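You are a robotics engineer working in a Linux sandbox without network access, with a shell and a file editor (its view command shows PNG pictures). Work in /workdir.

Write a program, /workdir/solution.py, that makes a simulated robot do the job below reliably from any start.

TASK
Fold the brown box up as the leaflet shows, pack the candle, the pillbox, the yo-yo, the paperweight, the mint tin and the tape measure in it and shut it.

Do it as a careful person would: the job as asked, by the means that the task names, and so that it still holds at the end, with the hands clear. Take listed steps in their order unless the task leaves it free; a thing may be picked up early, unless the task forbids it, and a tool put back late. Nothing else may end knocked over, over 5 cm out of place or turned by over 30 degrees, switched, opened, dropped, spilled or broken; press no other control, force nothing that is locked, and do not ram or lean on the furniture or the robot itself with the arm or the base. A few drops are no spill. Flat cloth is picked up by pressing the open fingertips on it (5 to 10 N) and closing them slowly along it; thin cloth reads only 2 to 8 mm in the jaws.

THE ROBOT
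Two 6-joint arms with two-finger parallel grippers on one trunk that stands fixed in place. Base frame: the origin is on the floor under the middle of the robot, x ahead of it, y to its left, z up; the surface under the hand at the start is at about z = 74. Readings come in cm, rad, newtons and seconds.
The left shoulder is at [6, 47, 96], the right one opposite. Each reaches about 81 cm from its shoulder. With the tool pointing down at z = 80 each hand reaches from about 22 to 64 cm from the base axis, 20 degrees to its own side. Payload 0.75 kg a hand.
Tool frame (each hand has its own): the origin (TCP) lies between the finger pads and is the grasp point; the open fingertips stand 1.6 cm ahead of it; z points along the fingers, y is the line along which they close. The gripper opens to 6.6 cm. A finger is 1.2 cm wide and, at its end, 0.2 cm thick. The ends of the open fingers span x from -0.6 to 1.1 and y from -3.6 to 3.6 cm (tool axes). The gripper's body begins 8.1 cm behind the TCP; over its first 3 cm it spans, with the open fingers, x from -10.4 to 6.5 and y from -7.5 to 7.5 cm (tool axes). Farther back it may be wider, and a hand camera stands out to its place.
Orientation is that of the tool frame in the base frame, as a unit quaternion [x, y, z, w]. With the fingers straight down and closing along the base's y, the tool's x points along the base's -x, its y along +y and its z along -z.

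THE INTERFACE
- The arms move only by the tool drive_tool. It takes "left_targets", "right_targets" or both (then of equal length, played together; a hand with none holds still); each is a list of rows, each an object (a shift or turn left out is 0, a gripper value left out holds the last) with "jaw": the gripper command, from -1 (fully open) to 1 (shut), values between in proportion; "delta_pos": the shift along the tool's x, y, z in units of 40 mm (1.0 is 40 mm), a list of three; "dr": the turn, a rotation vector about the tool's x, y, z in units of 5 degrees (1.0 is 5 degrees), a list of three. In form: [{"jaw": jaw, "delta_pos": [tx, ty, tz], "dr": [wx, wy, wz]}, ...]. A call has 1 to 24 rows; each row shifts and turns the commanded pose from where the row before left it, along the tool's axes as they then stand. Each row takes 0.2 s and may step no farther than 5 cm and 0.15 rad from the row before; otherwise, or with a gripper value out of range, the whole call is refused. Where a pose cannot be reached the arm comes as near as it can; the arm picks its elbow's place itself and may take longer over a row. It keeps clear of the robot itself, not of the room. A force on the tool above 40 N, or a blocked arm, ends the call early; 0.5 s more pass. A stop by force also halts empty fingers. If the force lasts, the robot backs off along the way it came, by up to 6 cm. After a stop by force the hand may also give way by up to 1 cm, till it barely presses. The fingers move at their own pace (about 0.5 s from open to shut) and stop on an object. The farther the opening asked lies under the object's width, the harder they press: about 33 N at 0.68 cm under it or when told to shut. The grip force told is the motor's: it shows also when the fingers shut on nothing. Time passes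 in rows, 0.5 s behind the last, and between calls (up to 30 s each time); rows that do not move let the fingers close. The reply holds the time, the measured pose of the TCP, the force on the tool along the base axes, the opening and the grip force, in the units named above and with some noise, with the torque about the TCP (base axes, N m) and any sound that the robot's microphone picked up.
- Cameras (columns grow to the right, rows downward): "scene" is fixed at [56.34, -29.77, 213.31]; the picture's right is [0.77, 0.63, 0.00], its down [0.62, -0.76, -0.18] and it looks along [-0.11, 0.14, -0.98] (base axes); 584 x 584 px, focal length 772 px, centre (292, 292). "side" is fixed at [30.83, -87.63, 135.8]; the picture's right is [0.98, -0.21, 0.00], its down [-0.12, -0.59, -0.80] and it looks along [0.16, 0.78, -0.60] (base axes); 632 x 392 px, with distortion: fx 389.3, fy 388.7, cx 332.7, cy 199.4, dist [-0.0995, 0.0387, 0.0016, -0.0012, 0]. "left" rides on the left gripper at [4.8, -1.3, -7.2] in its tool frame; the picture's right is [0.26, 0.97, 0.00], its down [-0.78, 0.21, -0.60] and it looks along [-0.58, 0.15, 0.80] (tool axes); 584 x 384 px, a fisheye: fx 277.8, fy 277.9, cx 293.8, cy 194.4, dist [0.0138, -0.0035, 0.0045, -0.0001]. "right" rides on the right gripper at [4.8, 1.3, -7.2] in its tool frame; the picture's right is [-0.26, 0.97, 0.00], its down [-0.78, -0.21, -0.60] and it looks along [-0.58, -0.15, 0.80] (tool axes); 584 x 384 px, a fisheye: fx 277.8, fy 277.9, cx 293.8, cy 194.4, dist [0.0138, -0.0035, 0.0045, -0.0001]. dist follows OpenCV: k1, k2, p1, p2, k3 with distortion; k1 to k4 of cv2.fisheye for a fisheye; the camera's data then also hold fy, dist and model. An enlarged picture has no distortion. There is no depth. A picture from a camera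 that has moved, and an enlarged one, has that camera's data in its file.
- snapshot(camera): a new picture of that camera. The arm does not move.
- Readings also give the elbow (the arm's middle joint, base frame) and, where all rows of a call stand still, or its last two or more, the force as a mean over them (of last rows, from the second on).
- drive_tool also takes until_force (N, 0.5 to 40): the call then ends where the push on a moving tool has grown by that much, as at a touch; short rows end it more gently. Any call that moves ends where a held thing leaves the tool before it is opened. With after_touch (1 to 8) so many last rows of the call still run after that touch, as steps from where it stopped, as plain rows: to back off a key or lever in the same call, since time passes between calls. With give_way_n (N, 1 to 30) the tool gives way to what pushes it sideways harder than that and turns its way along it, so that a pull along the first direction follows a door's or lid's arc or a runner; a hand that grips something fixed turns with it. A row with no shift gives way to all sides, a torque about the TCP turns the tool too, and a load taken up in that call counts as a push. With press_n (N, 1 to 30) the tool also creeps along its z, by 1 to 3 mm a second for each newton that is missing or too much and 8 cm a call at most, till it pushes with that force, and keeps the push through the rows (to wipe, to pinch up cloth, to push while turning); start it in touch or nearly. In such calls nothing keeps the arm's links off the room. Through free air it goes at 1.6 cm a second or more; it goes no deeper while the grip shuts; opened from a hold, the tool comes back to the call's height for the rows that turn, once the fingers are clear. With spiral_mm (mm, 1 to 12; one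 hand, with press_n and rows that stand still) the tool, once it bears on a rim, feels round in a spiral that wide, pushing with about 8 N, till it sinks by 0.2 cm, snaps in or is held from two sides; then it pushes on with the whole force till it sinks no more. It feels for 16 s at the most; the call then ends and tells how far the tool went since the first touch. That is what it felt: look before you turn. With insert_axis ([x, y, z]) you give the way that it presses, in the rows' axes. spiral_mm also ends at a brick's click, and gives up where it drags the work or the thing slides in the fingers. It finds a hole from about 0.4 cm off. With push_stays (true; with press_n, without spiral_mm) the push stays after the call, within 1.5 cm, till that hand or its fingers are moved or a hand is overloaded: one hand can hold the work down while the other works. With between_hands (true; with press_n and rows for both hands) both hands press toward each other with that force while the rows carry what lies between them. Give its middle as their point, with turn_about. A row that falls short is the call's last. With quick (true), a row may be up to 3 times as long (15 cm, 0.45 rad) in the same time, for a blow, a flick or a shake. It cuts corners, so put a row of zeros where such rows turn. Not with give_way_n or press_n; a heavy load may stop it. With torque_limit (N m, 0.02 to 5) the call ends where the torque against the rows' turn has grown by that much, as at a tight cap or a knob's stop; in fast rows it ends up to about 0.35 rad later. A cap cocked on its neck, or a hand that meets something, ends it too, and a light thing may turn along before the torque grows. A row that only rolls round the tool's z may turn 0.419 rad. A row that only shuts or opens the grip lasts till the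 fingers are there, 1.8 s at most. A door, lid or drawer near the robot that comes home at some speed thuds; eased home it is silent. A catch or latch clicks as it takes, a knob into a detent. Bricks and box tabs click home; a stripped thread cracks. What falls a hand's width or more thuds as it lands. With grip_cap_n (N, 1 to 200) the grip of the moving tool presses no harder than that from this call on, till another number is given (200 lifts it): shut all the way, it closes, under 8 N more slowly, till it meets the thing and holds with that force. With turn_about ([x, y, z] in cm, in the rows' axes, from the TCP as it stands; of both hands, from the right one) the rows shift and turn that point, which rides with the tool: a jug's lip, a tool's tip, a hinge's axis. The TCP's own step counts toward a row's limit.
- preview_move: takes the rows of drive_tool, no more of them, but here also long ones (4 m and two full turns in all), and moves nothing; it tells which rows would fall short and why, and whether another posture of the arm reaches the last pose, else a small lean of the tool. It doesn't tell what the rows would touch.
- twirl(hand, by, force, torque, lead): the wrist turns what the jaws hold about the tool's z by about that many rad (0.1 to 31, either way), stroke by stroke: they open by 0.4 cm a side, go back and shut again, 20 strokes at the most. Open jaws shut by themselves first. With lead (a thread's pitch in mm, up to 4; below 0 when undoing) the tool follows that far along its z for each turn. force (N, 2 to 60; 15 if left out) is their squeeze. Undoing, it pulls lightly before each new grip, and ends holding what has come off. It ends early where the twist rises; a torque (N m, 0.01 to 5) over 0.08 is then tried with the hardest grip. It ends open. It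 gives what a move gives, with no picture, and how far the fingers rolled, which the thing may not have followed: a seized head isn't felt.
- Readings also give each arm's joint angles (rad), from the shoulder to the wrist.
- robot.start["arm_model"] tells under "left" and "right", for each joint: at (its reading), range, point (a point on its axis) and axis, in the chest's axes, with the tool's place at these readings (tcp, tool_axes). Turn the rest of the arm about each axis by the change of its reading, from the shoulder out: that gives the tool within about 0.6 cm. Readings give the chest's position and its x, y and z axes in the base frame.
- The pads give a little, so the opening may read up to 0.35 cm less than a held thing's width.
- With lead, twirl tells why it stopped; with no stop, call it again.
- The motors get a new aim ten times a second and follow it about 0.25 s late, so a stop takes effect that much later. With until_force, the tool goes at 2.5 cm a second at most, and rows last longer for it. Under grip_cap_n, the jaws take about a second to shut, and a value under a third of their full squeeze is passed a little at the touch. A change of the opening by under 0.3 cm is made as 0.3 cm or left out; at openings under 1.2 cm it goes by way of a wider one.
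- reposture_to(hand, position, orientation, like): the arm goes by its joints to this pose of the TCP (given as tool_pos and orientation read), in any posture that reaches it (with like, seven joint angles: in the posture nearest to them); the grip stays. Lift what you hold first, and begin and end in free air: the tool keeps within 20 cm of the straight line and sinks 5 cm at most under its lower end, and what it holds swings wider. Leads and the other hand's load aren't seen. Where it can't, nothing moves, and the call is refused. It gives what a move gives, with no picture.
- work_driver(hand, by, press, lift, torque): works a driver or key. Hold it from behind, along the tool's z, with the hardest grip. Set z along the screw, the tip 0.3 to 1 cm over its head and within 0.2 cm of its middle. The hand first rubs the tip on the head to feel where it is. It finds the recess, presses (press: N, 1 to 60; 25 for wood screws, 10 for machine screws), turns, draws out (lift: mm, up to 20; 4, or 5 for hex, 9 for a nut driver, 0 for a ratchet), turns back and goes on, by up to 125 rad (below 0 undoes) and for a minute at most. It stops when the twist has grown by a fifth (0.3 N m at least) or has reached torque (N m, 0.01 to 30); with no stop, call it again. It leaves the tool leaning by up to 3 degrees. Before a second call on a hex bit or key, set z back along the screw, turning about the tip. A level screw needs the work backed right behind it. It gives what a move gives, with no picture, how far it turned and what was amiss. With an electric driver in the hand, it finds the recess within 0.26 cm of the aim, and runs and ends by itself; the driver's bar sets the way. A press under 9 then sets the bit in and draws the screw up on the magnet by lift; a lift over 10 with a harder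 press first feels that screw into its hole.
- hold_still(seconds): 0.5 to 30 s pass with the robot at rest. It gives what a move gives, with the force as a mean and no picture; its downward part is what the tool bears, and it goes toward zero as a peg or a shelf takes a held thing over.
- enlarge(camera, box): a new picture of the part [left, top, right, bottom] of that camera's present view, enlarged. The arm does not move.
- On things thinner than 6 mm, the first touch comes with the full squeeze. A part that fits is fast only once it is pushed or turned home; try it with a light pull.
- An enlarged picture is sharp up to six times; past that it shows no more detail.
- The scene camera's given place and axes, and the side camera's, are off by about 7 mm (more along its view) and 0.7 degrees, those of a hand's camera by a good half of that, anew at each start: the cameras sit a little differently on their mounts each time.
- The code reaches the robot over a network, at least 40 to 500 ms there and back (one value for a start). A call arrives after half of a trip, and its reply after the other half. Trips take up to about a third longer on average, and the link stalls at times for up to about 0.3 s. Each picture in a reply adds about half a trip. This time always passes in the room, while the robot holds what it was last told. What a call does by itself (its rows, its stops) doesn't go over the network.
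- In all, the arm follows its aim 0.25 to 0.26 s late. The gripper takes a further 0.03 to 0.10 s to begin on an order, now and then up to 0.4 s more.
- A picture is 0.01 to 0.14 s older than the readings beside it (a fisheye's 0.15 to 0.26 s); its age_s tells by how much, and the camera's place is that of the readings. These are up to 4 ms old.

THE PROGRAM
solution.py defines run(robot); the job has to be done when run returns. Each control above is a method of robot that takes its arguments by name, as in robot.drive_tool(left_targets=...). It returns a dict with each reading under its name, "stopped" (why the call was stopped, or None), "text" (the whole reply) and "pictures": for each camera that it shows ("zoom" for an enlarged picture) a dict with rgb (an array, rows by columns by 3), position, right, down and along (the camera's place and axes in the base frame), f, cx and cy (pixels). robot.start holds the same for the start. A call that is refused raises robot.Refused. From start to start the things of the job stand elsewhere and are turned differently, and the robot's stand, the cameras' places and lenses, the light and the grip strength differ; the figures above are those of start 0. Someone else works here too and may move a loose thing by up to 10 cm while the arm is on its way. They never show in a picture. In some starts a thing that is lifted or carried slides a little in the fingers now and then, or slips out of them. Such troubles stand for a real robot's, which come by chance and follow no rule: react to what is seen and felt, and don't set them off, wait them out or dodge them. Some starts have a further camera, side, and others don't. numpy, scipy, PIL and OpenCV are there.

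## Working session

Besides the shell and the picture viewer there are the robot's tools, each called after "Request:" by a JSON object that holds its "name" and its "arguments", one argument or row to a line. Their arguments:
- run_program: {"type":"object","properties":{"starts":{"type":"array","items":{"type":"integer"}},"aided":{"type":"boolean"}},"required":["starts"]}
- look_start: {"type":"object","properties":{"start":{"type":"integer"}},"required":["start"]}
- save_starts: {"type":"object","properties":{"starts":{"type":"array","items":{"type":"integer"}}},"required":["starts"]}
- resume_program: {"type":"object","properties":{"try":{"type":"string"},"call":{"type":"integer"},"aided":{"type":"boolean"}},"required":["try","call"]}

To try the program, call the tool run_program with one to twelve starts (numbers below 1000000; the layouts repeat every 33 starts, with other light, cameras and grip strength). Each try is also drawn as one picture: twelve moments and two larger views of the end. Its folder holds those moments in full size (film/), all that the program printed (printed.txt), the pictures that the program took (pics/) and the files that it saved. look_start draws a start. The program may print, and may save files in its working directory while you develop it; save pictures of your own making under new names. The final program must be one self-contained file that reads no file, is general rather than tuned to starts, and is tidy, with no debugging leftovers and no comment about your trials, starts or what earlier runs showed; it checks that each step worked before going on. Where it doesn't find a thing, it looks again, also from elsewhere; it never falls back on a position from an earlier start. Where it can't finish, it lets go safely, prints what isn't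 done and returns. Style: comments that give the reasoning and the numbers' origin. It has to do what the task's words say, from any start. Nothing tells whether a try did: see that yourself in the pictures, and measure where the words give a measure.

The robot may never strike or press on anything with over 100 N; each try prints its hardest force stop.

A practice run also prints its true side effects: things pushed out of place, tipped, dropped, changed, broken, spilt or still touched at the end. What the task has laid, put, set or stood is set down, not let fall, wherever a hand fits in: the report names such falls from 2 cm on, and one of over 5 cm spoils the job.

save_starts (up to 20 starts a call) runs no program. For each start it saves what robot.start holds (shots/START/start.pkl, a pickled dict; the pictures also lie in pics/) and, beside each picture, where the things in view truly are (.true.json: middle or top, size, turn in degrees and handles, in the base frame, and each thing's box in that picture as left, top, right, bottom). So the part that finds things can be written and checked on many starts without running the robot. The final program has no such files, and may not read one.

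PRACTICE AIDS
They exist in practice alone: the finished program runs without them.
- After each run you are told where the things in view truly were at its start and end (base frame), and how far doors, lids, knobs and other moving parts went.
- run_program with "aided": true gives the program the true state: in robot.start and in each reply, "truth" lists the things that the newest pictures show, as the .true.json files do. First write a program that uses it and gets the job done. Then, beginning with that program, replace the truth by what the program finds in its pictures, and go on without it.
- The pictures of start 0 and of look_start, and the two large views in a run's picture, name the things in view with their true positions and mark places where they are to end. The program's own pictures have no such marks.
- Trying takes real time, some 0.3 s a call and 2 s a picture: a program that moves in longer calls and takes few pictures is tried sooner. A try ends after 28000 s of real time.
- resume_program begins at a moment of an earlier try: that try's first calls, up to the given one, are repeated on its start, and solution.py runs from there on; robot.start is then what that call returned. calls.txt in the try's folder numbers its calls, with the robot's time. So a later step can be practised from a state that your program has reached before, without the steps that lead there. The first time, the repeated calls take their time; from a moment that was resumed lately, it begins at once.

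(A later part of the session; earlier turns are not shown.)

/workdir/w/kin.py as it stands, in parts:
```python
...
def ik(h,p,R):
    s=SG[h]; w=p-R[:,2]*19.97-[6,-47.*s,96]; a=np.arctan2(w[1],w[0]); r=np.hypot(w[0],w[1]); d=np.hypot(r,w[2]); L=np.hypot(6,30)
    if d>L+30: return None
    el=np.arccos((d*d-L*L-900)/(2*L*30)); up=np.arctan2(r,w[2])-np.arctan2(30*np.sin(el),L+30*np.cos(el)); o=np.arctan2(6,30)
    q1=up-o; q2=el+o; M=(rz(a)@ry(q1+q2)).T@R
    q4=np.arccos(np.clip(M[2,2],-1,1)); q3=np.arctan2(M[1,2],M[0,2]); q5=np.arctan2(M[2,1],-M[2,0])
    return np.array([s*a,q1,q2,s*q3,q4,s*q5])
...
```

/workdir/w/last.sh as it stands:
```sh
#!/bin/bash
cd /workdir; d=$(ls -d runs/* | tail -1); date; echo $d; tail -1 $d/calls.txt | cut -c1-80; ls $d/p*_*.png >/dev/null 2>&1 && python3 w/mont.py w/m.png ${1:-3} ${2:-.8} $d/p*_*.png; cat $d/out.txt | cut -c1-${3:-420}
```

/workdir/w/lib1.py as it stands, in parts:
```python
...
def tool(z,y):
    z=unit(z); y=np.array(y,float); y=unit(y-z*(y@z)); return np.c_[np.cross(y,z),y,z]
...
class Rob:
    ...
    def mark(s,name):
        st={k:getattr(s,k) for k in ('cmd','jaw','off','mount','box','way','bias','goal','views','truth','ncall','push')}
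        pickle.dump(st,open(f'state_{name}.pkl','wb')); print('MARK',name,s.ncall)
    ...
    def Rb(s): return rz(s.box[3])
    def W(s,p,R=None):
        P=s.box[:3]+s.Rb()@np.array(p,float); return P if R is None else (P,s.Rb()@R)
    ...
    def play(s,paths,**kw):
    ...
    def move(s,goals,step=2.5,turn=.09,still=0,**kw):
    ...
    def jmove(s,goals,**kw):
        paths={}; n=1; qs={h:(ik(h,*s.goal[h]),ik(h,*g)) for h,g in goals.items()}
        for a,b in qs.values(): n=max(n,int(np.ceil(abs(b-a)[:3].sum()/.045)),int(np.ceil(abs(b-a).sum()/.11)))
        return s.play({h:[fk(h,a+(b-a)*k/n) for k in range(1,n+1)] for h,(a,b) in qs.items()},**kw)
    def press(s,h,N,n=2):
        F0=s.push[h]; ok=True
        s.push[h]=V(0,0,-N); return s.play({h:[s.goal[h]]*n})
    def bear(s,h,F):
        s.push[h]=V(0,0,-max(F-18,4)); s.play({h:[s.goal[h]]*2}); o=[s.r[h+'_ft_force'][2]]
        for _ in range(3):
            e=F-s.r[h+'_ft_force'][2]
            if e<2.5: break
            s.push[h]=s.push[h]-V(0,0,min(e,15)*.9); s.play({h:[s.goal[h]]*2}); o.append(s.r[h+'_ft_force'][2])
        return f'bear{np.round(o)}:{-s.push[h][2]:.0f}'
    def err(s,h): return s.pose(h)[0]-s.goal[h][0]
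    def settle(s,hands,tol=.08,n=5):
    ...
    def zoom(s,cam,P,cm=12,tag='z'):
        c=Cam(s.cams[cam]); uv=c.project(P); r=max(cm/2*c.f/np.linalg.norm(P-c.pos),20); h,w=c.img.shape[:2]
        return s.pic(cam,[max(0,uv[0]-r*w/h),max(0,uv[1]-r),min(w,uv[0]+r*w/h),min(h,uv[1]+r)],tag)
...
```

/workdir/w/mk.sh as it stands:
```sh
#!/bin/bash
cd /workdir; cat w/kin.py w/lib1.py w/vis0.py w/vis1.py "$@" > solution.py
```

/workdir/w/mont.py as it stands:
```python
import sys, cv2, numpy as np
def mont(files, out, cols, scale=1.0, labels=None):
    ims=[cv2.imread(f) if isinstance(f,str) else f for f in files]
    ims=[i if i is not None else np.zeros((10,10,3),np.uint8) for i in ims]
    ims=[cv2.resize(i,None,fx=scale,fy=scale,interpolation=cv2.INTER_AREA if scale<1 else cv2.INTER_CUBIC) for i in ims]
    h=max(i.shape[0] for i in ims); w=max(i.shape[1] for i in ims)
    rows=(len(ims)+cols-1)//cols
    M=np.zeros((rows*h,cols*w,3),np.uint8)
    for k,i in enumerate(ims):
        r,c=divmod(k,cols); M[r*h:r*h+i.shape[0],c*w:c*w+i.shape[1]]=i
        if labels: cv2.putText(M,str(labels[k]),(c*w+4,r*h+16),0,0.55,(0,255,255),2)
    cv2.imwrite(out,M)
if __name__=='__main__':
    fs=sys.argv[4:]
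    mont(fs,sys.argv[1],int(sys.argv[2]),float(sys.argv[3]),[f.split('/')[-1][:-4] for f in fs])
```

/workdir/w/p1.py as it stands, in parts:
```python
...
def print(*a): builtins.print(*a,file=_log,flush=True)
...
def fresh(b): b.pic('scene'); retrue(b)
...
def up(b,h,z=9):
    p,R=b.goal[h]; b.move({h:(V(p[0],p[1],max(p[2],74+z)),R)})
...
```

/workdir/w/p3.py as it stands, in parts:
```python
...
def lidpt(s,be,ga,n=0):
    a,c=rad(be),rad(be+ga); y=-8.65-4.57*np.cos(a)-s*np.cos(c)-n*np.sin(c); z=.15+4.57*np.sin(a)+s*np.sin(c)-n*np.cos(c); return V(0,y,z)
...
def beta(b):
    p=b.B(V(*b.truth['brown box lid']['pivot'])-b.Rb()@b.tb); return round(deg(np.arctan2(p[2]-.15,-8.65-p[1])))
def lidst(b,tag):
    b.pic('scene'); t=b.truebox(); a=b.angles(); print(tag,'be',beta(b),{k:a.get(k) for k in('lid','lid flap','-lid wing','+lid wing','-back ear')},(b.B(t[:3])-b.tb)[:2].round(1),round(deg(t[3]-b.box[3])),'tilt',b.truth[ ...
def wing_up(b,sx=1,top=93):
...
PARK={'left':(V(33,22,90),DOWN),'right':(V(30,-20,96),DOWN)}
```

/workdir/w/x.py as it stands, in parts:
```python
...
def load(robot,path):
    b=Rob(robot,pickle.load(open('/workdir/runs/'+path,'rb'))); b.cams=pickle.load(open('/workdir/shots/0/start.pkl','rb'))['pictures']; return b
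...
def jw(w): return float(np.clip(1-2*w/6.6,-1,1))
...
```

```bash
cd /workdir; w/last.sh
```

```text
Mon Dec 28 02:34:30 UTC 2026
runs/043_start0
1029 1568.0 s enlarge
[array([0.09, 0.6 , 1.79, 0.62, 0.81, 1.21]), array([0.31, 0.47, 1.67, 0.11, 0.98, 1.82]), array([ 0.56,  0.58,  1.34, -0.21,  1.36,  2.19]), array([ 0.77,  1.05,  0.54, -0.47,  1.97,  2.25])]
  ! stops so far: 5, the hardest at 40 N
31 be 27 {'lid': 4.5, 'lid flap': 92.5, '-lid wing': 93.8, '+lid wing': 90.1, '-back ear': 94.0} [ 0.1 -0.2] 0 tilt 0 0.22 [2.4, 2.2, -13.2]
62 be 58 {'lid': 3.4, 'lid flap': 92.5, '-lid wing': 93.8, '+lid wing': 89.5, '-back ear': 94.0} [ 0.1 -0.2] 0 tilt 0 0.22 [-12.3, -9.3, -5.0]
93 be 87 {'lid': 2.4, 'lid flap': 92.5, '-lid wing': 93.8, '+lid wing': 88.2, '-back ear': 94.0} [ 0.2 -0.1] 1 tilt 0 0.22 [-18.6, -19.5, -4.8]
rest be 30 {'lid': None, 'lid flap': 92.5, '-lid wing': 93.8, '+lid wing': 85.8, '-back ear': 94.0} [ 0.1 -0.2] 0 tilt 0 3.03 [2.2, 0.4, -5.5]
MARK back 802
candle left pitch 0 w 4.6 4.48 err [ 0.25 -0.14 -0.07] at [-3.98 14.47  1.3 ] want [-4.48 14.47  0.3 ]
candle right pitch 0 w 4.6 4.48 err [-0.01  0.27 -0.14] at [ 6.12 -3.13  1.6 ] want [ 5.9 -3.4  0.6]
pillbox left pitch 0 w 3.9 3.74 err [ 0.16 -0.07 -0.13] at [-4.08 14.67  0.9 ] want [-4.48 14.47  0.3 ]
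pillbox right pitch 0 w 3.9 3.74 err [-0.23  0.04 -0.18] at [-0.08 -3.63  1.2 ] want [ 0.  -3.6  0.6]
paperweight left pitch 0 w 4.5 4.48 err [ 0.27 -0.2  -0.03] at [-3.98 14.27  1.  ] want [-4.48 14.47  0.3 ]
paperweight right pitch 0 w 4.5 4.48 err [-0.07 -0.09 -0.13] at [-5.58 -3.53  1.3 ] want [-5.9 -3.4  0.6]
tape measure left pitch 0 w 5.0 4.88 err [-0.01  0.16 -0.26] at [-4.18 14.97  0.9 ] want [-4.48 14.47  0.3 ]
tape measure right pitch 0 w 5.0 4.88 err [-0.11 -0.21 -0.14] at [6.12 2.77 1.2 ] want [5.9 2.8 0.6]
mint tin left pitch 0 w 4.2 4.14 err [ 0.04 -0.33 -0.09] at [-4.18 14.57  0.8 ] want [-4.48 14.47  0.3 ]
mint tin right pitch 0 w 4.2 4.11 err [-0.31 -0.04 -0.15] at [0.02 2.77 1.1 ] want [0.  2.8 0.6]
yo-yo left pitch 0 w 5.0 4.85 err [ 0.06 -0.43  0.04] at [-4.28 14.37  1.3 ] want [-4.48 14.47  0.3 ]
yo-yo right pitch 0 w 5.0 4.81 err [-0.13 -0.17 -0.19] at [-5.68  2.67  1.6 ] want [-5.9  2.8  0.6]
MARK packed 1028
```

```bash
cd /workdir
cat >> w/p3.py <<'E'
def pusher(b,s,be,ga,n=0,d=(0,0,0),x=0):
    th=be+ga; p=rad(np.clip(180-th,25,55)); z=V(0,np.sin(p),-np.cos(p)); R=tool(z,V(1,0,0)); N=V(0,np.sin(rad(th)),np.cos(rad(th)))
    return b.W(lidpt(s,be,ga,n+.15+.48*abs(R[:,0]@N))+V(x,0,0)+d-z*TIP-R[:,0]*.28,R)
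def shut(b):
    h='right'; fresh(b); be=beta(b); b.jaw[h]=jw(4); S=14
    b.jmove({h:pusher(b,S,be,0,1.5,(0,-7,9))},grip_cap_n=200); b.move({h:pusher(b,S,be,0,1.5,(0,-7,0))}); b.move({h:pusher(b,S,be,0,1.5)}); lidst(b,'at')
    key=[(be,0),(55,4),(88,10),(89,30),(89,55),(87,70),(83,79),(79,85),(79,88),(80,92),(86,92),(90,90)]
    for (a,c),(a1,c1) in zip(key,key[1:]):
        n=int(abs(a1+c1-a-c)/5)+2; b.play({h:[pusher(b,S,a+(a1-a)*k/n,c+(c1-c)*k/n) for k in range(1,n+1)]}); lidst(b,f'{a1},{c1} {b.err(h).round(1)}')
        if c1 in(79,88): b.zoom('side',b.W(V(0,5,5)),20,'c')
    for F in(15,22): print(b.bear(h,F)); lidst(b,'pressed')
    b.press(h,0); b.move({h:pusher(b,S,90,90,3)},step=.5); lidst(b,'off'); up(b,h,16); b.jmove(PARK); lidst(b,'end'); b.zoom('side',b.W(V(0,0,3)),20,'c')
E
cat > w/e9.py <<'E'
def main(robot):
    b=load(robot,"043_start0/state_packed.pkl"); b.tb=V(.22,.07,0); shut(b)
E
w/mk.sh w/x.py w/p1.py w/p2.py w/p3.py w/e9.py
```

```text
(no output)
```

Request:
{"name": "resume_program", "arguments": {
  "try": "043_start0",
  "call": 1028,
  "aided": true
}}

```text
start 0: the program ran to its end; ended at 1619 s after 43 calls; force stops 1, the hardest at 40 N; side effects: none; picture: runs/044_start0/film.png
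truly, at the start (base frame, cm): brown box middle [41.4, -15.2, 74.1], turned -172.0 degrees; candle middle [34.2, 22.2, 76.2], turned -90.0 degrees; brown box inside top [41.5, -15.3, 74.3], turned -172.0 degrees; pillbox middle [34.2, 13.2, 75.8], turned -90.0 degrees; yo-yo middle [43.2, 22.1, 76.2], turned -90.0 degrees; paperweight middle [43.2, 13.1, 75.9], turned -90.0 degrees; mint tin middle [52.2, 22.1, 75.7], turned -90.0 degrees; tape measure middle [51.9, 13.1, 75.7], turned -90.0 degrees; blue kit board middle [43.2, 17.6, 74.4], turned -90.0 degrees; brown box right front ear middle [27.7, -5.7, 74.1], turned to -0.0 degrees (shut 90.0, open 0.0); brown box wall top middle [39.7, -1.8, 74.1], turned to -0.0 degrees (shut 90.0, open 0.0); brown box front wall middle [40.0, -4.3, 74.1], turned to -0.0 degrees (shut 90.0, open 0.0); brown box inner wall middle [39.3, 0.8, 74.1], turned to 0.0 degrees (shut 90.0, open 0.0); brown box right side middle [29.1, -16.8, 74.1], turned to 0.0 degrees (shut 90.0, open 0.0); brown box left front ear middle [52.3, -2.4, 74.1], turned to -0.0 degrees (shut 90.0, open 0.0); brown box right back ear middle [30.6, -27.6, 74.1], turned to 0.0 degrees (shut 90.0, open 0.0)
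truly, at the end (base frame, cm): brown box middle [38.4, 0.2, 74.1], turned -180.0 degrees; candle middle [35.1, 22.9, 76.2], turned -93.0 degrees; brown box inside top [38.4, 0.0, 74.3], turned -180.0 degrees; pillbox middle [38.1, -2.3, 75.2], turned 155.0 degrees; yo-yo middle [31.3, 3.4, 75.6], turned 151.0 degrees; paperweight middle [32.8, -3.2, 75.3], turned 179.0 degrees; mint tin middle [38.1, 3.3, 75.1], turned 90.0 degrees; tape measure middle [44.2, 3.2, 75.2], turned 89.0 degrees; brown box lid flap middle [38.4, -8.1, 93.7], turned to 92.2 degrees (shut 90.0, open 0.0); brown box right lid wing middle [28.8, -8.9, 86.0], turned to 93.7 degrees (shut 90.0, open 0.0); brown box lid middle [38.4, -10.6, 85.8], turned to 43.2 degrees (shut 90.0, open 0.0); brown box wall top middle [38.3, 8.6, 78.7], turned to 88.3 degrees (shut 90.0, open 0.0); blue kit board middle [43.4, 18.6, 74.4], turned -90.0 degrees; brown box front wall middle [38.3, 8.9, 76.4], turned to 89.3 degrees (shut 90.0, open 0.0); brown box inner wall middle [38.3, 8.2, 76.5], turned to 90.8 degrees (shut 90.0, open 0.0); brown box right back ear middle [30.8, -8.0, 76.4], turned to 94.0 degrees (shut 90.0, open 0.0)
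truly, parts that move: brown box right front ear turns from 90 (shut) to 0 (open) degrees: -0 at the start, -0 to 89.6 on the way, 89.6 at the end; brown box wall top turns from 90 (shut) to 0 (open) degrees: -0 at the start, -0 to 88.3 on the way, 88.3 at the end; brown box front wall turns from 90 (shut) to 0 (open) degrees: -0 at the start, -0 to 89.4 on the way, 89.3 at the end; brown box inner wall turns from 90 (shut) to 0 (open) degrees: 0 at the start, 0 to 91.1 on the way, 90.8 at the end; brown box right side turns from 90 (shut) to 0 (open) degrees: 0 at the start, 0 to 90.4 on the way, 90.3 at the end; brown box left front ear turns from 90 (shut) to 0 (open) degrees: -0 at the start, -0 to -0 on the way, -0 at the end; brown box right back ear turns from 90 (shut) to 0 (open) degrees: 0 at the start, 0 to 108.5 on the way, 94 at the end; brown box left side turns from 90 (shut) to 0 (open) degrees: 89.1 at the start, 89.1 to 89.1 on the way, 89.1 at the end
```

```bash
cd /workdir; w/last.sh
```

```text
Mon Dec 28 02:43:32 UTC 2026
runs/044_start0
1071 1619.1 s enlarge
  ! stops so far: 6, the hardest at 40 N
at be 28 {'lid': -1.4, 'lid flap': 91.8, '-lid wing': 93.7, '+lid wing': 85.7, '-back ear': 93.5} [0. 0.] 0 tilt 0 4.03 [7.8, -3.0, -8.0]
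55,4 [-0.1  0.3 -0.2] be 57 {'lid': 2.6, 'lid flap': 91.8, '-lid wing': 93.7, '+lid wing': 85.7, '-back ear': 93.5} [0. 0.] 0 tilt 0 4.03 [0.4, -1.2, -7.2]
88,10 [ 0.5  0.4 -0.9] be 91 {'lid': 8.4, 'lid flap': 91.8, '-lid wing': 93.7, '+lid wing': 85.7, '-back ear': 93.5} [0. 0.] 0 tilt 0 4.03 [-7.8, -4.3, 2.4]
89,30 [ 0.5  0.3 -0.8] be 141 {'lid': 8.5, 'lid flap': 91.8, '-lid wing': 93.7, '+lid wing': 85.7, '-back ear': 93.5} [-0.   5.3] 3 tilt 0 4.03 [-8.1, -6.0, 3.1]
89,55 [ 0.4  0.2 -1. ] be 158 {'lid': 6.5, 'lid flap': 91.8, '-lid wing': 93.7, '+lid wing': 85.7, '-back ear': 93.5} [-0.9 11.2] -1 tilt 0 4.03 [-7.6, -7.9, 2.6]
87,70 [ 0.7 -0.5 -1.1] be 158 {'lid': 16.8, 'lid flap': 91.8, '-lid wing': 93.7, '+lid wing': 85.7, '-back ear': 93.5} [-0.9 11.2] -1 tilt 0 4.03 [-6.6, -11.9, 3.5]
83,79 [ 0.5 -0.4 -1.1] be 158 {'lid': 25.0, 'lid flap': 91.8, '-lid wing': 93.7, '+lid wing': 85.7, '-back ear': 93.9} [-0.9 11.2] -1 tilt 0 4.03 [3.5, -1.7, 9.0]
79,85 [ 0.5 -0.2 -1.1] be 158 {'lid': 27.9, 'lid flap': 91.8, '-lid wing': 93.7, '+lid wing': 85.7, '-back ear': 93.9} [-0.9 11.2] -1 tilt 0 4.03 [1.7, -1.5, 8.7]
79,88 [ 0.5 -0.1 -0.9] be 158 {'lid': 36.6, 'lid flap': 91.8, '-lid wing': 93.7, '+lid wing': 85.7, '-back ear': 93.9} [-0.9 11.2] -1 tilt 0 4.03 [-5.4, -8.5, 7.9]
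80,92 [ 0.5  0.5 -0.6] be 158 {'lid': 57.8, 'lid flap': 91.8, '-lid wing': 93.7, '+lid wing': 86.8, '-back ear': 94.0} [-0.9 11.2] -1 tilt 0 4.0 [-6.5, -10.0, 5.6]
86,92 [ 0.8  0.5 -0. ] be 159 {'lid': 75.8, 'lid flap': 91.9, '-lid wing': 93.7, '+lid wing': 87.2, '-back ear': 95.2} [-0.7 11.4] -1 tilt 0 4.0 [-7.0, -12.1, 14.5]
90,90 [1.1 0.6 0.4] be 160 {'lid': 75.6, 'lid flap': 92.0, '-lid wing': 93.7, '+lid wing': 87.2, '-back ear': 100.4} [-0.5 11.9] -1 tilt 0 4.07 [-6.8, -11.6, 16.6]
bear[20.]:4
pressed be 160 {'lid': 75.3, 'lid flap': 92.3, '-lid wing': 93.7, '+lid wing': 87.2, '-back ear': 107.0} [-0.4 12. ] -1 tilt 0 4.07 [-2.7, -7.3, 20.0]
bear[19. 20.]:7
pressed be 160 {'lid': 75.2, 'lid flap': 92.3, '-lid wing': 93.7, '+lid wing': 87.2, '-back ear': 108.4} [-0.4 12. ] -1 tilt 0 4.07 [-5.1, -9.0, 19.6]
off be 158 {'lid': 55.0, 'lid flap': 92.2, '-lid wing': 93.7, '+lid wing': 85.9, '-back ear': 94.0} [-0.4 12. ] -1 tilt 0 4.03 [1.0, -0.2, -7.2]
end be 159 {'lid': 43.2, 'lid flap': 92.2, '-lid wing': 93.7, '+lid wing': 85.9, '-back ear': 94.0} [-0.4 12. ] -1 tilt 0 4.03 [7.9, 8.0, -1.3]
```

```bash
cd /workdir; cat >> w/p3.py <<'E'
def guide(b,x=-2,y=8.2,F=18):
    h='left'; z=V(0,-np.sin(rad(30)),-np.cos(rad(30))); R=tool(z,V(-1,0,0)); p=lambda dz:b.W(V(x,y,4.8+dz)-z*TIP+R[:,0]*.2,R)
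    b.jaw[h]=jw(3); b.jmove({h:p(5)},grip_cap_n=200); b.move({h:p(.6)}); b.settle([h],.08,4); b.move({h:p(0)},step=.3); print('guide',R[:,0],ik(h,*p(0)),b.bear(h,F),b.err(h))
def shut(b):
    h='right'; fresh(b); be=beta(b); b.jaw[h]=jw(4); S=12.5; guide(b)
    P=lambda *a:pusher(b,*a,x=2)
    b.jmove({h:P(14,be,0,1.5,(0,-7,9))},grip_cap_n=200); b.move({h:P(14,be,0,1.5,(0,-7,0))}); b.move({h:P(S,be,0,2.5)}); lidst(b,'at')
    key=[(be,0),(55,4),(88,10),(89,30),(89,55),(88,70),(87,75),(86,79),(86,83),(87,86),(89,88),(90,90)]
    for (a,c),(a1,c1) in zip(key,key[1:]):
        n=int(abs(a1+c1-a-c)/5)+2; b.play({h:[P(S,a+(a1-a)*k/n,c+(c1-c)*k/n) for k in range(1,n+1)]})
        if c1 in(55,70): b.settle([h],.15,2)
        lidst(b,f'{a1},{c1} {b.err(h).round(1)}')
        if c1 in(79,83): b.zoom('side',b.W(V(0,5,5)),20,'c')
        if c1==83: b.press('left',0); p,R=b.goal['left']; b.move({'left':(p+b.Rb()@V(0,4,3),R)}); lidst(b,'left off')
    for F in(15,22): print(b.bear(h,F)); lidst(b,'pressed')
    b.press(h,0); b.move({h:P(S,90,90,3)},step=.5); lidst(b,'off'); up(b,h,16); up(b,'left',16); b.jmove(PARK); lidst(b,'end'); b.zoom('side',b.W(V(0,0,3)),20,'c')
E
w/mk.sh w/x.py w/p1.py w/p2.py w/p3.py w/e9.py
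```

```text
(no output)
```

Request:
{"name": "resume_program", "arguments": {
  "try": "043_start0",
  "call": 1028,
  "aided": true
}}

```text
start 0: the program ran to its end; ended at 1644 s after 62 calls; force stops 0; side effects: candle was let fall 2 cm into its place; picture: runs/045_start0/film.png
truly, at the start (base frame, cm): brown box middle [41.4, -15.2, 74.1], turned -172.0 degrees; candle middle [34.2, 22.2, 76.2], turned -90.0 degrees; brown box inside top [41.5, -15.3, 74.3], turned -172.0 degrees; pillbox middle [34.2, 13.2, 75.8], turned -90.0 degrees; yo-yo middle [43.2, 22.1, 76.2], turned -90.0 degrees; paperweight middle [43.2, 13.1, 75.9], turned -90.0 degrees; mint tin middle [52.2, 22.1, 75.7], turned -90.0 degrees; tape measure middle [51.9, 13.1, 75.7], turned -90.0 degrees; blue kit board middle [43.2, 17.6, 74.4], turned -90.0 degrees; brown box right front ear middle [27.7, -5.7, 74.1], turned to -0.0 degrees (shut 90.0, open 0.0); brown box wall top middle [39.7, -1.8, 74.1], turned to -0.0 degrees (shut 90.0, open 0.0); brown box front wall middle [40.0, -4.3, 74.1], turned to -0.0 degrees (shut 90.0, open 0.0); brown box inner wall middle [39.3, 0.8, 74.1], turned to 0.0 degrees (shut 90.0, open 0.0); brown box right side middle [29.1, -16.8, 74.1], turned to 0.0 degrees (shut 90.0, open 0.0); brown box left front ear middle [52.3, -2.4, 74.1], turned to -0.0 degrees (shut 90.0, open 0.0); brown box right back ear middle [30.6, -27.6, 74.1], turned to 0.0 degrees (shut 90.0, open 0.0)
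truly, at the end (base frame, cm): brown box middle [39.3, -12.1, 74.1], turned -180.0 degrees; candle middle [34.9, 22.1, 76.2], turned -93.0 degrees; brown box inside top [39.3, -12.2, 74.3], turned -180.0 degrees; pillbox middle [39.1, -14.6, 75.2], turned 155.0 degrees; yo-yo middle [32.3, -8.9, 75.6], turned 151.0 degrees; paperweight middle [33.8, -15.6, 75.3], turned 179.0 degrees; mint tin middle [39.0, -9.0, 75.1], turned 90.0 degrees; tape measure middle [45.2, -9.1, 75.2], turned 89.0 degrees; brown box lid flap middle [39.4, -21.4, 93.4], turned to 92.5 degrees (shut 90.0, open 0.0); brown box right lid wing middle [29.7, -21.9, 85.6], turned to 89.8 degrees (shut 90.0, open 0.0); brown box lid middle [39.4, -23.6, 85.4], turned to 49.2 degrees (shut 90.0, open 0.0); brown box right back ear middle [31.8, -20.5, 76.4], turned to 89.5 degrees (shut 90.0, open 0.0); blue kit board middle [43.2, 17.7, 74.4], turned -90.0 degrees; brown box right side middle [29.2, -12.1, 76.4], turned to 90.3 degrees (shut 90.0, open 0.0); brown box left lid wing middle [49.2, -21.8, 85.6], turned to 85.9 degrees (shut 90.0, open 0.0); brown box back wall middle [39.4, -22.4, 75.7], turned to 43.6 degrees (shut 90.0, open 0.0)
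truly, parts that move: brown box right front ear turns from 90 (shut) to 0 (open) degrees: -0 at the start, -0 to 90 on the way, 89.6 at the end; brown box wall top turns from 90 (shut) to 0 (open) degrees: -0 at the start, -0 to 88.3 on the way, 88.3 at the end; brown box front wall turns from 90 (shut) to 0 (open) degrees: -0 at the start, -0 to 90.6 on the way, 89.3 at the end; brown box inner wall turns from 90 (shut) to 0 (open) degrees: 0 at the start, 0 to 90.8 on the way, 90.8 at the end; brown box right side turns from 90 (shut) to 0 (open) degrees: 0 at the start, 0 to 90.4 on the way, 90.3 at the end; brown box left front ear turns from 90 (shut) to 0 (open) degrees: -0 at the start, -0 to -0 on the way, -0 at the end; brown box right back ear turns from 90 (shut) to 0 (open) degrees: 0 at the start, 0 to 93.5 on the way, 89.5 at the end; brown box right lid wing turns from 90 (shut) to 0 (open) degrees: 93.7 at the start, 89.8 to 93.7 on the way, 89.8 at the end
```

```bash
cd /workdir; w/last.sh
```

```text
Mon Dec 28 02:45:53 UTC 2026
runs/045_start0
1090 1643.7 s enlarge
  ! stops so far: 6, the hardest at 40 N
guide [ 0.   -0.87  0.5 ] [0.92 0.75 1.38 0.52 0.64 2.14] bear[17.]:4 [ 0.06  0.08 -0.11]
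at be 26 {'lid': -1.4, 'lid flap': 91.8, '-lid wing': 93.7, '+lid wing': 85.7, '-back ear': 93.5} [ 0.2 -0.4] -1 tilt 0 4.03 [2.5, -1.8, 3.9]
55,4 [-0.   0.3 -0. ] be 54 {'lid': 2.6, 'lid flap': 91.8, '-lid wing': 93.7, '+lid wing': 85.7, '-back ear': 93.5} [ 0.2 -0.4] -1 tilt 0 4.03 [4.1, -0.8, -6.3]
88,10 [ 0.6  0.3 -0.8] be 85 {'lid': 10.2, 'lid flap': 91.8, '-lid wing': 93.7, '+lid wing': 85.7, '-back ear': 93.5} [ 0.2 -0.4] -1 tilt 0 4.03 [-8.9, -4.5, 3.2]
89,30 [ 0.7  0.1 -0.8] be 86 {'lid': 31.7, 'lid flap': 91.8, '-lid wing': 93.7, '+lid wing': 85.7, '-back ear': 93.5} [ 0.2 -0.4] -1 tilt 0 4.03 [-7.9, -5.5, 3.6]
89,55 [-0.1  0.  -0.1] be 85 {'lid': 54.4, 'lid flap': 91.8, '-lid wing': 93.7, '+lid wing': 86.7, '-back ear': 93.5} [ 0.2 -0.4] -1 tilt 0 4.03 [9.4, 7.2, -5.4]
88,70 [0.  0.1 0.1] be 85 {'lid': 67.5, 'lid flap': 91.9, '-lid wing': 93.7, '+lid wing': 87.0, '-back ear': 93.5} [ 0.2 -0.4] -1 tilt 0 4.03 [9.6, 8.7, -3.7]
87,75 [-0.1  0.3 -1.1] be 85 {'lid': 77.0, 'lid flap': 98.3, '-lid wing': 93.7, '+lid wing': 87.2, '-back ear': 93.5} [ 0.2 -0.4] -1 tilt 0 4.03 [-3.6, -4.4, 4.8]
86,79 [-0.2  0.3 -1.2] be 85 {'lid': 80.3, 'lid flap': 96.8, '-lid wing': 93.7, '+lid wing': 87.3, '-back ear': 93.5} [ 0.2 -0.4] -1 tilt 0 4.03 [-0.6, -0.5, 4.4]
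86,83 [-0.1  0.4 -1.2] be 84 {'lid': 84.0, 'lid flap': 95.3, '-lid wing': 93.7, '+lid wing': 87.4, '-back ear': 93.5} [ 0.2 -0.5] -1 tilt 0 4.0 [-7.6, -7.6, 4.7]
left off be 84 {'lid': 84.1, 'lid flap': 94.5, '-lid wing': 93.7, '+lid wing': 87.4, '-back ear': 93.5} [ 0.2 -0.5] -1 tilt 0 4.03 [-6.2, -6.1, 4.2]
87,86 [ 0.2  0.7 -0.7] be 84 {'lid': 85.9, 'lid flap': 93.5, '-lid wing': 93.7, '+lid wing': 87.4, '-back ear': 93.5} [ 0.2 -0.4] -1 tilt 0 4.03 [-7.2, -7.3, 4.3]
89,88 [ 0.3  0.6 -0.8] be 84 {'lid': 89.9, 'lid flap': 92.8, '-lid wing': 93.7, '+lid wing': 87.5, '-back ear': 93.5} [ 0.2 -0.4] -1 tilt 0 4.03 [-6.9, -7.9, 4.1]
90,90 [ 0.3  0.6 -0.5] be 85 {'lid': 91.7, 'lid flap': 92.8, '-lid wing': 93.7, '+lid wing': 87.6, '-back ear': 93.5} [ 0.2 -0.4] -1 tilt 0 4.03 [-7.7, -9.0, 6.1]
bear[ 8. 12. 14.]:12
pressed be 85 {'lid': 91.7, 'lid flap': 92.8, '-lid wing': 93.7, '+lid wing': 87.6, '-back ear': 93.5} [ 0.3 -0.3] -1 tilt 0 4.03 [-4.7, -5.5, 13.5]
bear[ 8. 17. 20.]:21
pressed be 87 {'lid': 91.7, 'lid flap': 92.8, '-lid wing': 93.7, '+lid wing': 87.6, '-back ear': 93.5} [ 0.3 -0.3] -1 tilt 0 4.03 [1.9, -0.5, 20.2]
off be 82 {'lid': 78.0, 'lid flap': 92.3, '-lid wing': 93.7, '+lid wing': 87.3, '-back ear': 93.5} [ 0.3 -0.3] -1 tilt 0 4.03 [1.2, 0.5, -7.6]
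end be 42 {'lid': 49.2, 'lid flap': 92.5, '-lid wing': 89.8, '+lid wing': 85.9, '-back ear': 89.5} [ 0.3 -0.3] -1 tilt 0 4.03 [7.5, 8.3, 0.5]
```

```bash
cd /workdir; ls w/*.png | head -40; ls runs/00*/p*png runs/00*/pics/*zoom.png 2>/dev/null | head -40
```

```text
w/blank.png
w/m.png
w/m2.png
runs/002_start0/pics/001_zoom.png
runs/002_start0/pics/002_zoom.png
runs/002_start0/pics/003_zoom.png
runs/003_start7/pics/001_zoom.png
runs/003_start7/pics/002_zoom.png
runs/003_start7/pics/003_zoom.png
runs/003_start7/pics/004_zoom.png
runs/003_start7/pics/005_zoom.png
runs/003_start7/pics/006_zoom.png
runs/003_start7/pics/007_zoom.png
runs/003_start7/pics/008_zoom.png
runs/003_start7/pics/009_zoom.png
runs/003_start7/pics/010_zoom.png
runs/003_start7/pics/011_zoom.png
runs/003_start7/pics/012_zoom.png
runs/003_start7/pics/013_zoom.png
runs/003_start7/pics/014_zoom.png
runs/003_start7/pics/015_zoom.png
runs/003_start7/pics/016_zoom.png
runs/004_start0/pics/001_zoom.png
runs/004_start0/pics/002_zoom.png
runs/004_start0/pics/003_zoom.png
runs/004_start0/pics/004_zoom.png
runs/004_start0/pics/005_zoom.png
runs/004_start0/pics/006_zoom.png
runs/004_start0/pics/007_zoom.png
runs/004_start0/pics/008_zoom.png
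runs/004_start0/pics/009_zoom.png
runs/005_start0/pics/034_zoom.png
runs/005_start0/pics/035_zoom.png
runs/007_start0/p17_f.png
runs/007_start0/p18_f.png
runs/007_start0/p19_f.png
runs/007_start0/p20_f.png
runs/007_start0/p21_f.png
runs/007_start0/p22_f.png
runs/007_start0/pics/116_zoom.png
runs/007_start0/pics/119_zoom.png
runs/007_start0/pics/121_zoom.png
runs/007_start0/pics/122_zoom.png
```

View /workdir/w/m.png

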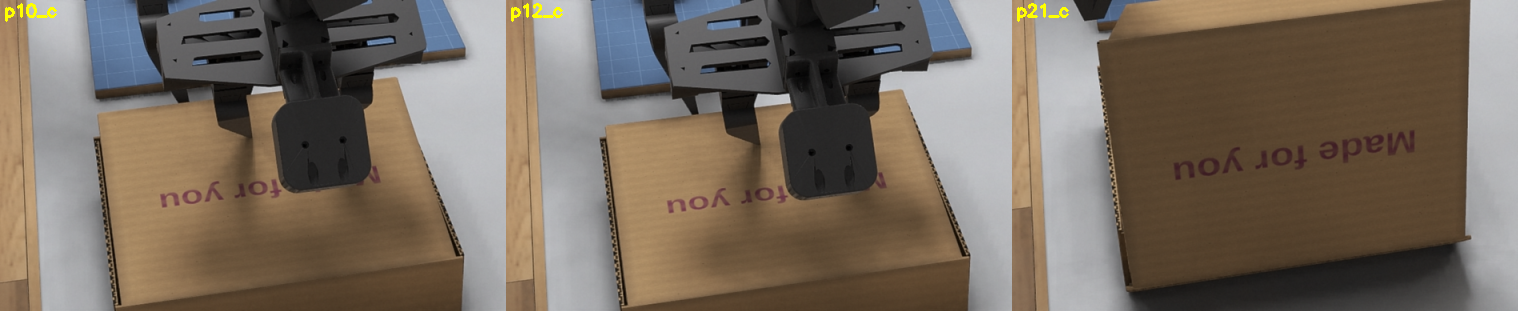

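```bash
cd /workdir; python3 w/mont.py w/m2.png 3 .8 runs/002_start0/pics/*zoom.png runs/004_start0/pics/00[1-9]_zoom.png; python3 -c "
import cv2;print(cv2.imread('w/m2.png').shape)"
```

```text
(1868, 1518, 3)
```

View /workdir/w/m2.png

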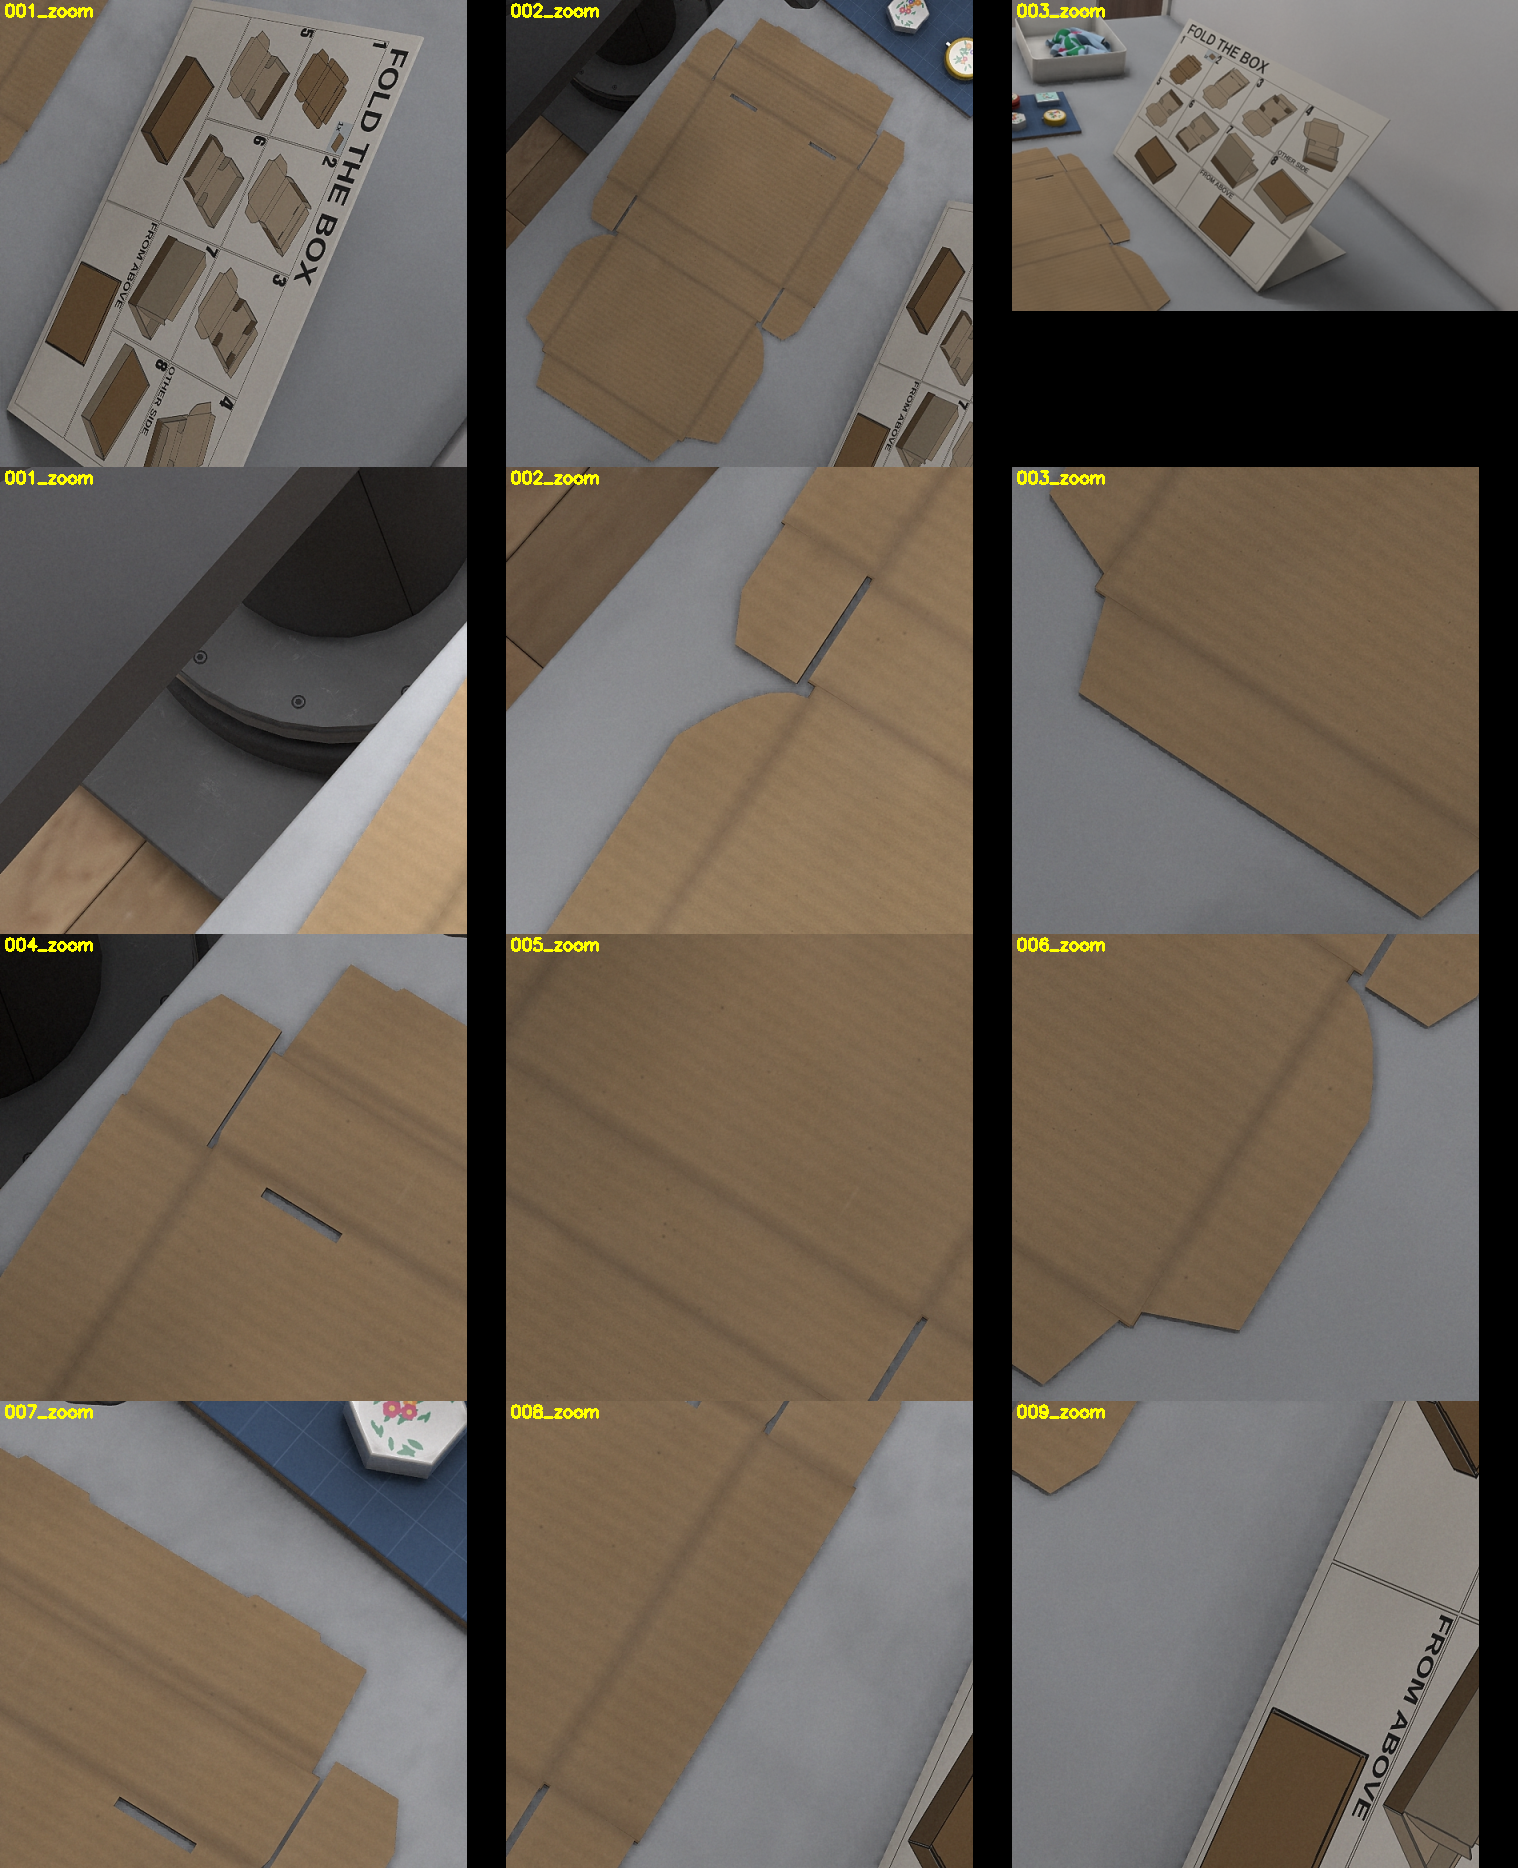

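```bash
cd /workdir
python3 - <<'E'
s=open('/workdir/w/p3.py').read()
i=s.rindex("    for F in(15,22): print(b.bear")
s=s[:i]+'''    b.mark('down'); return P
def probes(b,P):
    h='right'; S=12.5
    def peek(tag):
        b.press(h,0); b.move({h:P(S,90,90,1.5)},step=.5); lidst(b,'   after '+tag); b.move({h:P(S,90,89)},step=.5)
    for g in(87,88,89,90): b.move({h:P(S,90,g)}); b.settle([h],.1,2); b.robot.hold_still(seconds=1.5); lidst(b,f'dwell{g} {b.err(h)}')
    peek('dwell'); b.move({h:P(S,90,91)}); print(b.bear(h,33)); lidst(b,'hard'); peek('hard')
    b.move({h:P(S,90,91)}); print(b.bear(h,20)); b.move({h:P(S+.6,90,91)},step=.2); lidst(b,'fwd'); peek('fwd')
'''
open('/workdir/w/p3.py','w').write(s)
E
sed -i 's/,(87,86),(89,88),(90,90)\]$/,(87,86)]/' w/p3.py
cat > w/e9.py <<'E'
def main(robot):
    b=load(robot,"043_start0/state_packed.pkl"); b.tb=V(.22,.07,0); P=shut(b); fresh(b); probes(b,P)
E
w/mk.sh w/x.py w/p1.py w/p2.py w/p3.py w/e9.py
```

```text
(no output)
```

Request:
{"name": "resume_program", "arguments": {
  "try": "043_start0",
  "call": 1028,
  "aided": true
}}

```text
start 0: the program ran to its end; ended at 1662 s after 85 calls; force stops 0; side effects: favour box lid is still touched; candle was let fall 2 cm into its place; picture: runs/046_start0/film.png
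truly, at the start (base frame, cm): brown box middle [41.4, -15.2, 74.1], turned -172.0 degrees; candle middle [34.2, 22.2, 76.2], turned -90.0 degrees; brown box inside top [41.5, -15.3, 74.3], turned -172.0 degrees; pillbox middle [34.2, 13.2, 75.8], turned -90.0 degrees; yo-yo middle [43.2, 22.1, 76.2], turned -90.0 degrees; paperweight middle [43.2, 13.1, 75.9], turned -90.0 degrees; mint tin middle [52.2, 22.1, 75.7], turned -90.0 degrees; tape measure middle [51.9, 13.1, 75.7], turned -90.0 degrees; blue kit board middle [43.2, 17.6, 74.4], turned -90.0 degrees; brown box right front ear middle [27.7, -5.7, 74.1], turned to -0.0 degrees (shut 90.0, open 0.0); brown box wall top middle [39.7, -1.8, 74.1], turned to -0.0 degrees (shut 90.0, open 0.0); brown box front wall middle [40.0, -4.3, 74.1], turned to -0.0 degrees (shut 90.0, open 0.0); brown box inner wall middle [39.3, 0.8, 74.1], turned to 0.0 degrees (shut 90.0, open 0.0); brown box right side middle [29.1, -16.8, 74.1], turned to 0.0 degrees (shut 90.0, open 0.0); brown box left front ear middle [52.3, -2.4, 74.1], turned to -0.0 degrees (shut 90.0, open 0.0); brown box right back ear middle [30.6, -27.6, 74.1], turned to 0.0 degrees (shut 90.0, open 0.0)
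truly, at the end (base frame, cm): brown box middle [39.3, -11.3, 74.1], turned -179.0 degrees; candle middle [34.9, 22.1, 76.2], turned -93.0 degrees; brown box inside top [39.3, -11.4, 74.3], turned -179.0 degrees; pillbox middle [39.1, -13.8, 75.2], turned 156.0 degrees; yo-yo middle [32.1, -8.3, 75.6], turned 152.0 degrees; paperweight middle [33.8, -14.9, 75.3], turned -180.0 degrees; mint tin middle [38.9, -8.3, 75.1], turned 91.0 degrees; tape measure middle [45.1, -8.2, 75.1], turned 90.0 degrees; brown box lid middle [39.3, -11.8, 78.3], turned to 92.5 degrees (shut 90.0, open 0.0); brown box wall top middle [39.1, -2.9, 78.7], turned to 89.2 degrees (shut 90.0, open 0.0); brown box lid flap middle [39.1, -3.9, 76.2], turned to 95.9 degrees (shut 90.0, open 0.0); brown box inner wall middle [39.1, -3.3, 76.5], turned to 89.9 degrees (shut 90.0, open 0.0); brown box front wall middle [39.1, -2.6, 76.4], turned to 89.3 degrees (shut 90.0, open 0.0); brown box left lid wing middle [49.0, -11.3, 76.6], turned to 87.6 degrees (shut 90.0, open 0.0); brown box left side middle [49.4, -11.0, 76.4], turned to 89.6 degrees (shut 90.0, open 0.0); brown box right front ear middle [31.8, -3.1, 76.4], turned to 89.6 degrees (shut 90.0, open 0.0)
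truly, parts that move: brown box right front ear turns from 90 (shut) to 0 (open) degrees: -0 at the start, -0 to 89.8 on the way, 89.6 at the end; brown box wall top turns from 90 (shut) to 0 (open) degrees: -0 at the start, -0 to 89.2 on the way, 89.2 at the end; brown box front wall turns from 90 (shut) to 0 (open) degrees: -0 at the start, -0 to 90.6 on the way, 89.3 at the end; brown box inner wall turns from 90 (shut) to 0 (open) degrees: 0 at the start, 0 to 90.8 on the way, 89.9 at the end; brown box right side turns from 90 (shut) to 0 (open) degrees: 0 at the start, 0 to 90.4 on the way, 90.3 at the end; brown box left front ear turns from 90 (shut) to 0 (open) degrees: -0 at the start, -0 to -0 on the way, -0 at the end; brown box right back ear turns from 90 (shut) to 0 (open) degrees: 0 at the start, 0 to 93.5 on the way, 93.5 at the end; brown box right lid wing turns from 90 (shut) to 0 (open) degrees: 93.7 at the start, 93.7 to 93.7 on the way, 93.7 at the end
```

```bash
cd /workdir; w/last.sh | tail -16
```

```text
86,79 [-0.2  0.2 -1.2] be 91 {'lid': 79.9, 'lid flap': 114.0, '-lid wing': 93.7, '+lid wing': 87.3, '-back ear': 93.5} [0. 0.] 0 tilt 0 4.0 [1.1, -0.7, 6.3]
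86,83 [ 0.   0.2 -0.8] be 91 {'lid': 81.7, 'lid flap': 119.5, '-lid wing': 93.7, '+lid wing': 87.3, '-back ear': 93.5} [0. 0.] 0 tilt 0 3.96 [-10.5, -11.3, 9.4]
left off be 92 {'lid': 83.1, 'lid flap': 94.9, '-lid wing': 93.7, '+lid wing': 87.4, '-back ear': 93.5} [0.  0.1] 0 tilt 0 4.03 [-6.6, -5.9, 4.8]
87,86 [ 0.3  0.7 -0.7] be 92 {'lid': 85.6, 'lid flap': 93.7, '-lid wing': 93.7, '+lid wing': 87.4, '-back ear': 93.5} [0.  0.1] 0 tilt 0 4.03 [-5.7, -5.6, 5.3]
MARK down 1070
dwell87 [0.14 0.12 0.27] be 88 {'lid': 87.4, 'lid flap': 92.8, '-lid wing': 93.7, '+lid wing': 87.4, '-back ear': 93.5} [0. 0.] 0 tilt 0 4.0 [-0.4, 0.1, -5.9]
dwell88 [0.26 0.19 0.29] be 87 {'lid': 89.0, 'lid flap': 92.8, '-lid wing': 93.7, '+lid wing': 87.5, '-back ear': 93.5} [0. 0.] 0 tilt 0 4.03 [0.4, 1.2, -6.7]
dwell89 [-0.21 -0.04 -0.04] be 87 {'lid': 91.6, 'lid flap': 92.4, '-lid wing': 93.7, '+lid wing': 87.6, '-back ear': 93.5} [0. 0.] 0 tilt 0 4.03 [10.1, 8.3, -4.9]
dwell90 [-0.18 -0.14 -0.49] be 88 {'lid': 94.4, 'lid flap': 92.3, '-lid wing': 93.7, '+lid wing': 87.6, '-back ear': 93.5} [0. 0.] 0 tilt 0 4.03 [1.5, 2.8, 5.3]
   after dwell be 85 {'lid': 81.7, 'lid flap': 92.1, '-lid wing': 93.7, '+lid wing': 87.5, '-back ear': 93.5} [0. 0.] 0 tilt 0 4.03 [1.5, 0.9, -6.9]
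bear[24. 27. 32.]:29
hard be 91 {'lid': 92.0, 'lid flap': 96.2, '-lid wing': 93.7, '+lid wing': 87.6, '-back ear': 93.5} [0. 0.] 0 tilt 0 4.0 [-3.1, -4.8, 31.6]
   after hard be 85 {'lid': 82.1, 'lid flap': 92.9, '-lid wing': 93.7, '+lid wing': 87.5, '-back ear': 93.5} [0. 0.] 0 tilt 0 4.03 [-0.1, 1.0, -7.2]
bear[18. 18.]:6
fwd be 96 {'lid': 91.8, 'lid flap': 97.2, '-lid wing': 93.7, '+lid wing': 87.6, '-back ear': 93.5} [0.2 0.4] 0 tilt 0 4.0 [-7.4, -10.2, 13.7]
   after fwd be 92 {'lid': 84.4, 'lid flap': 92.9, '-lid wing': 93.7, '+lid wing': 87.5, '-back ear': 93.5} [0.3 0.4] 0 tilt 0 4.03 [8.8, 9.0, -6.3]
```

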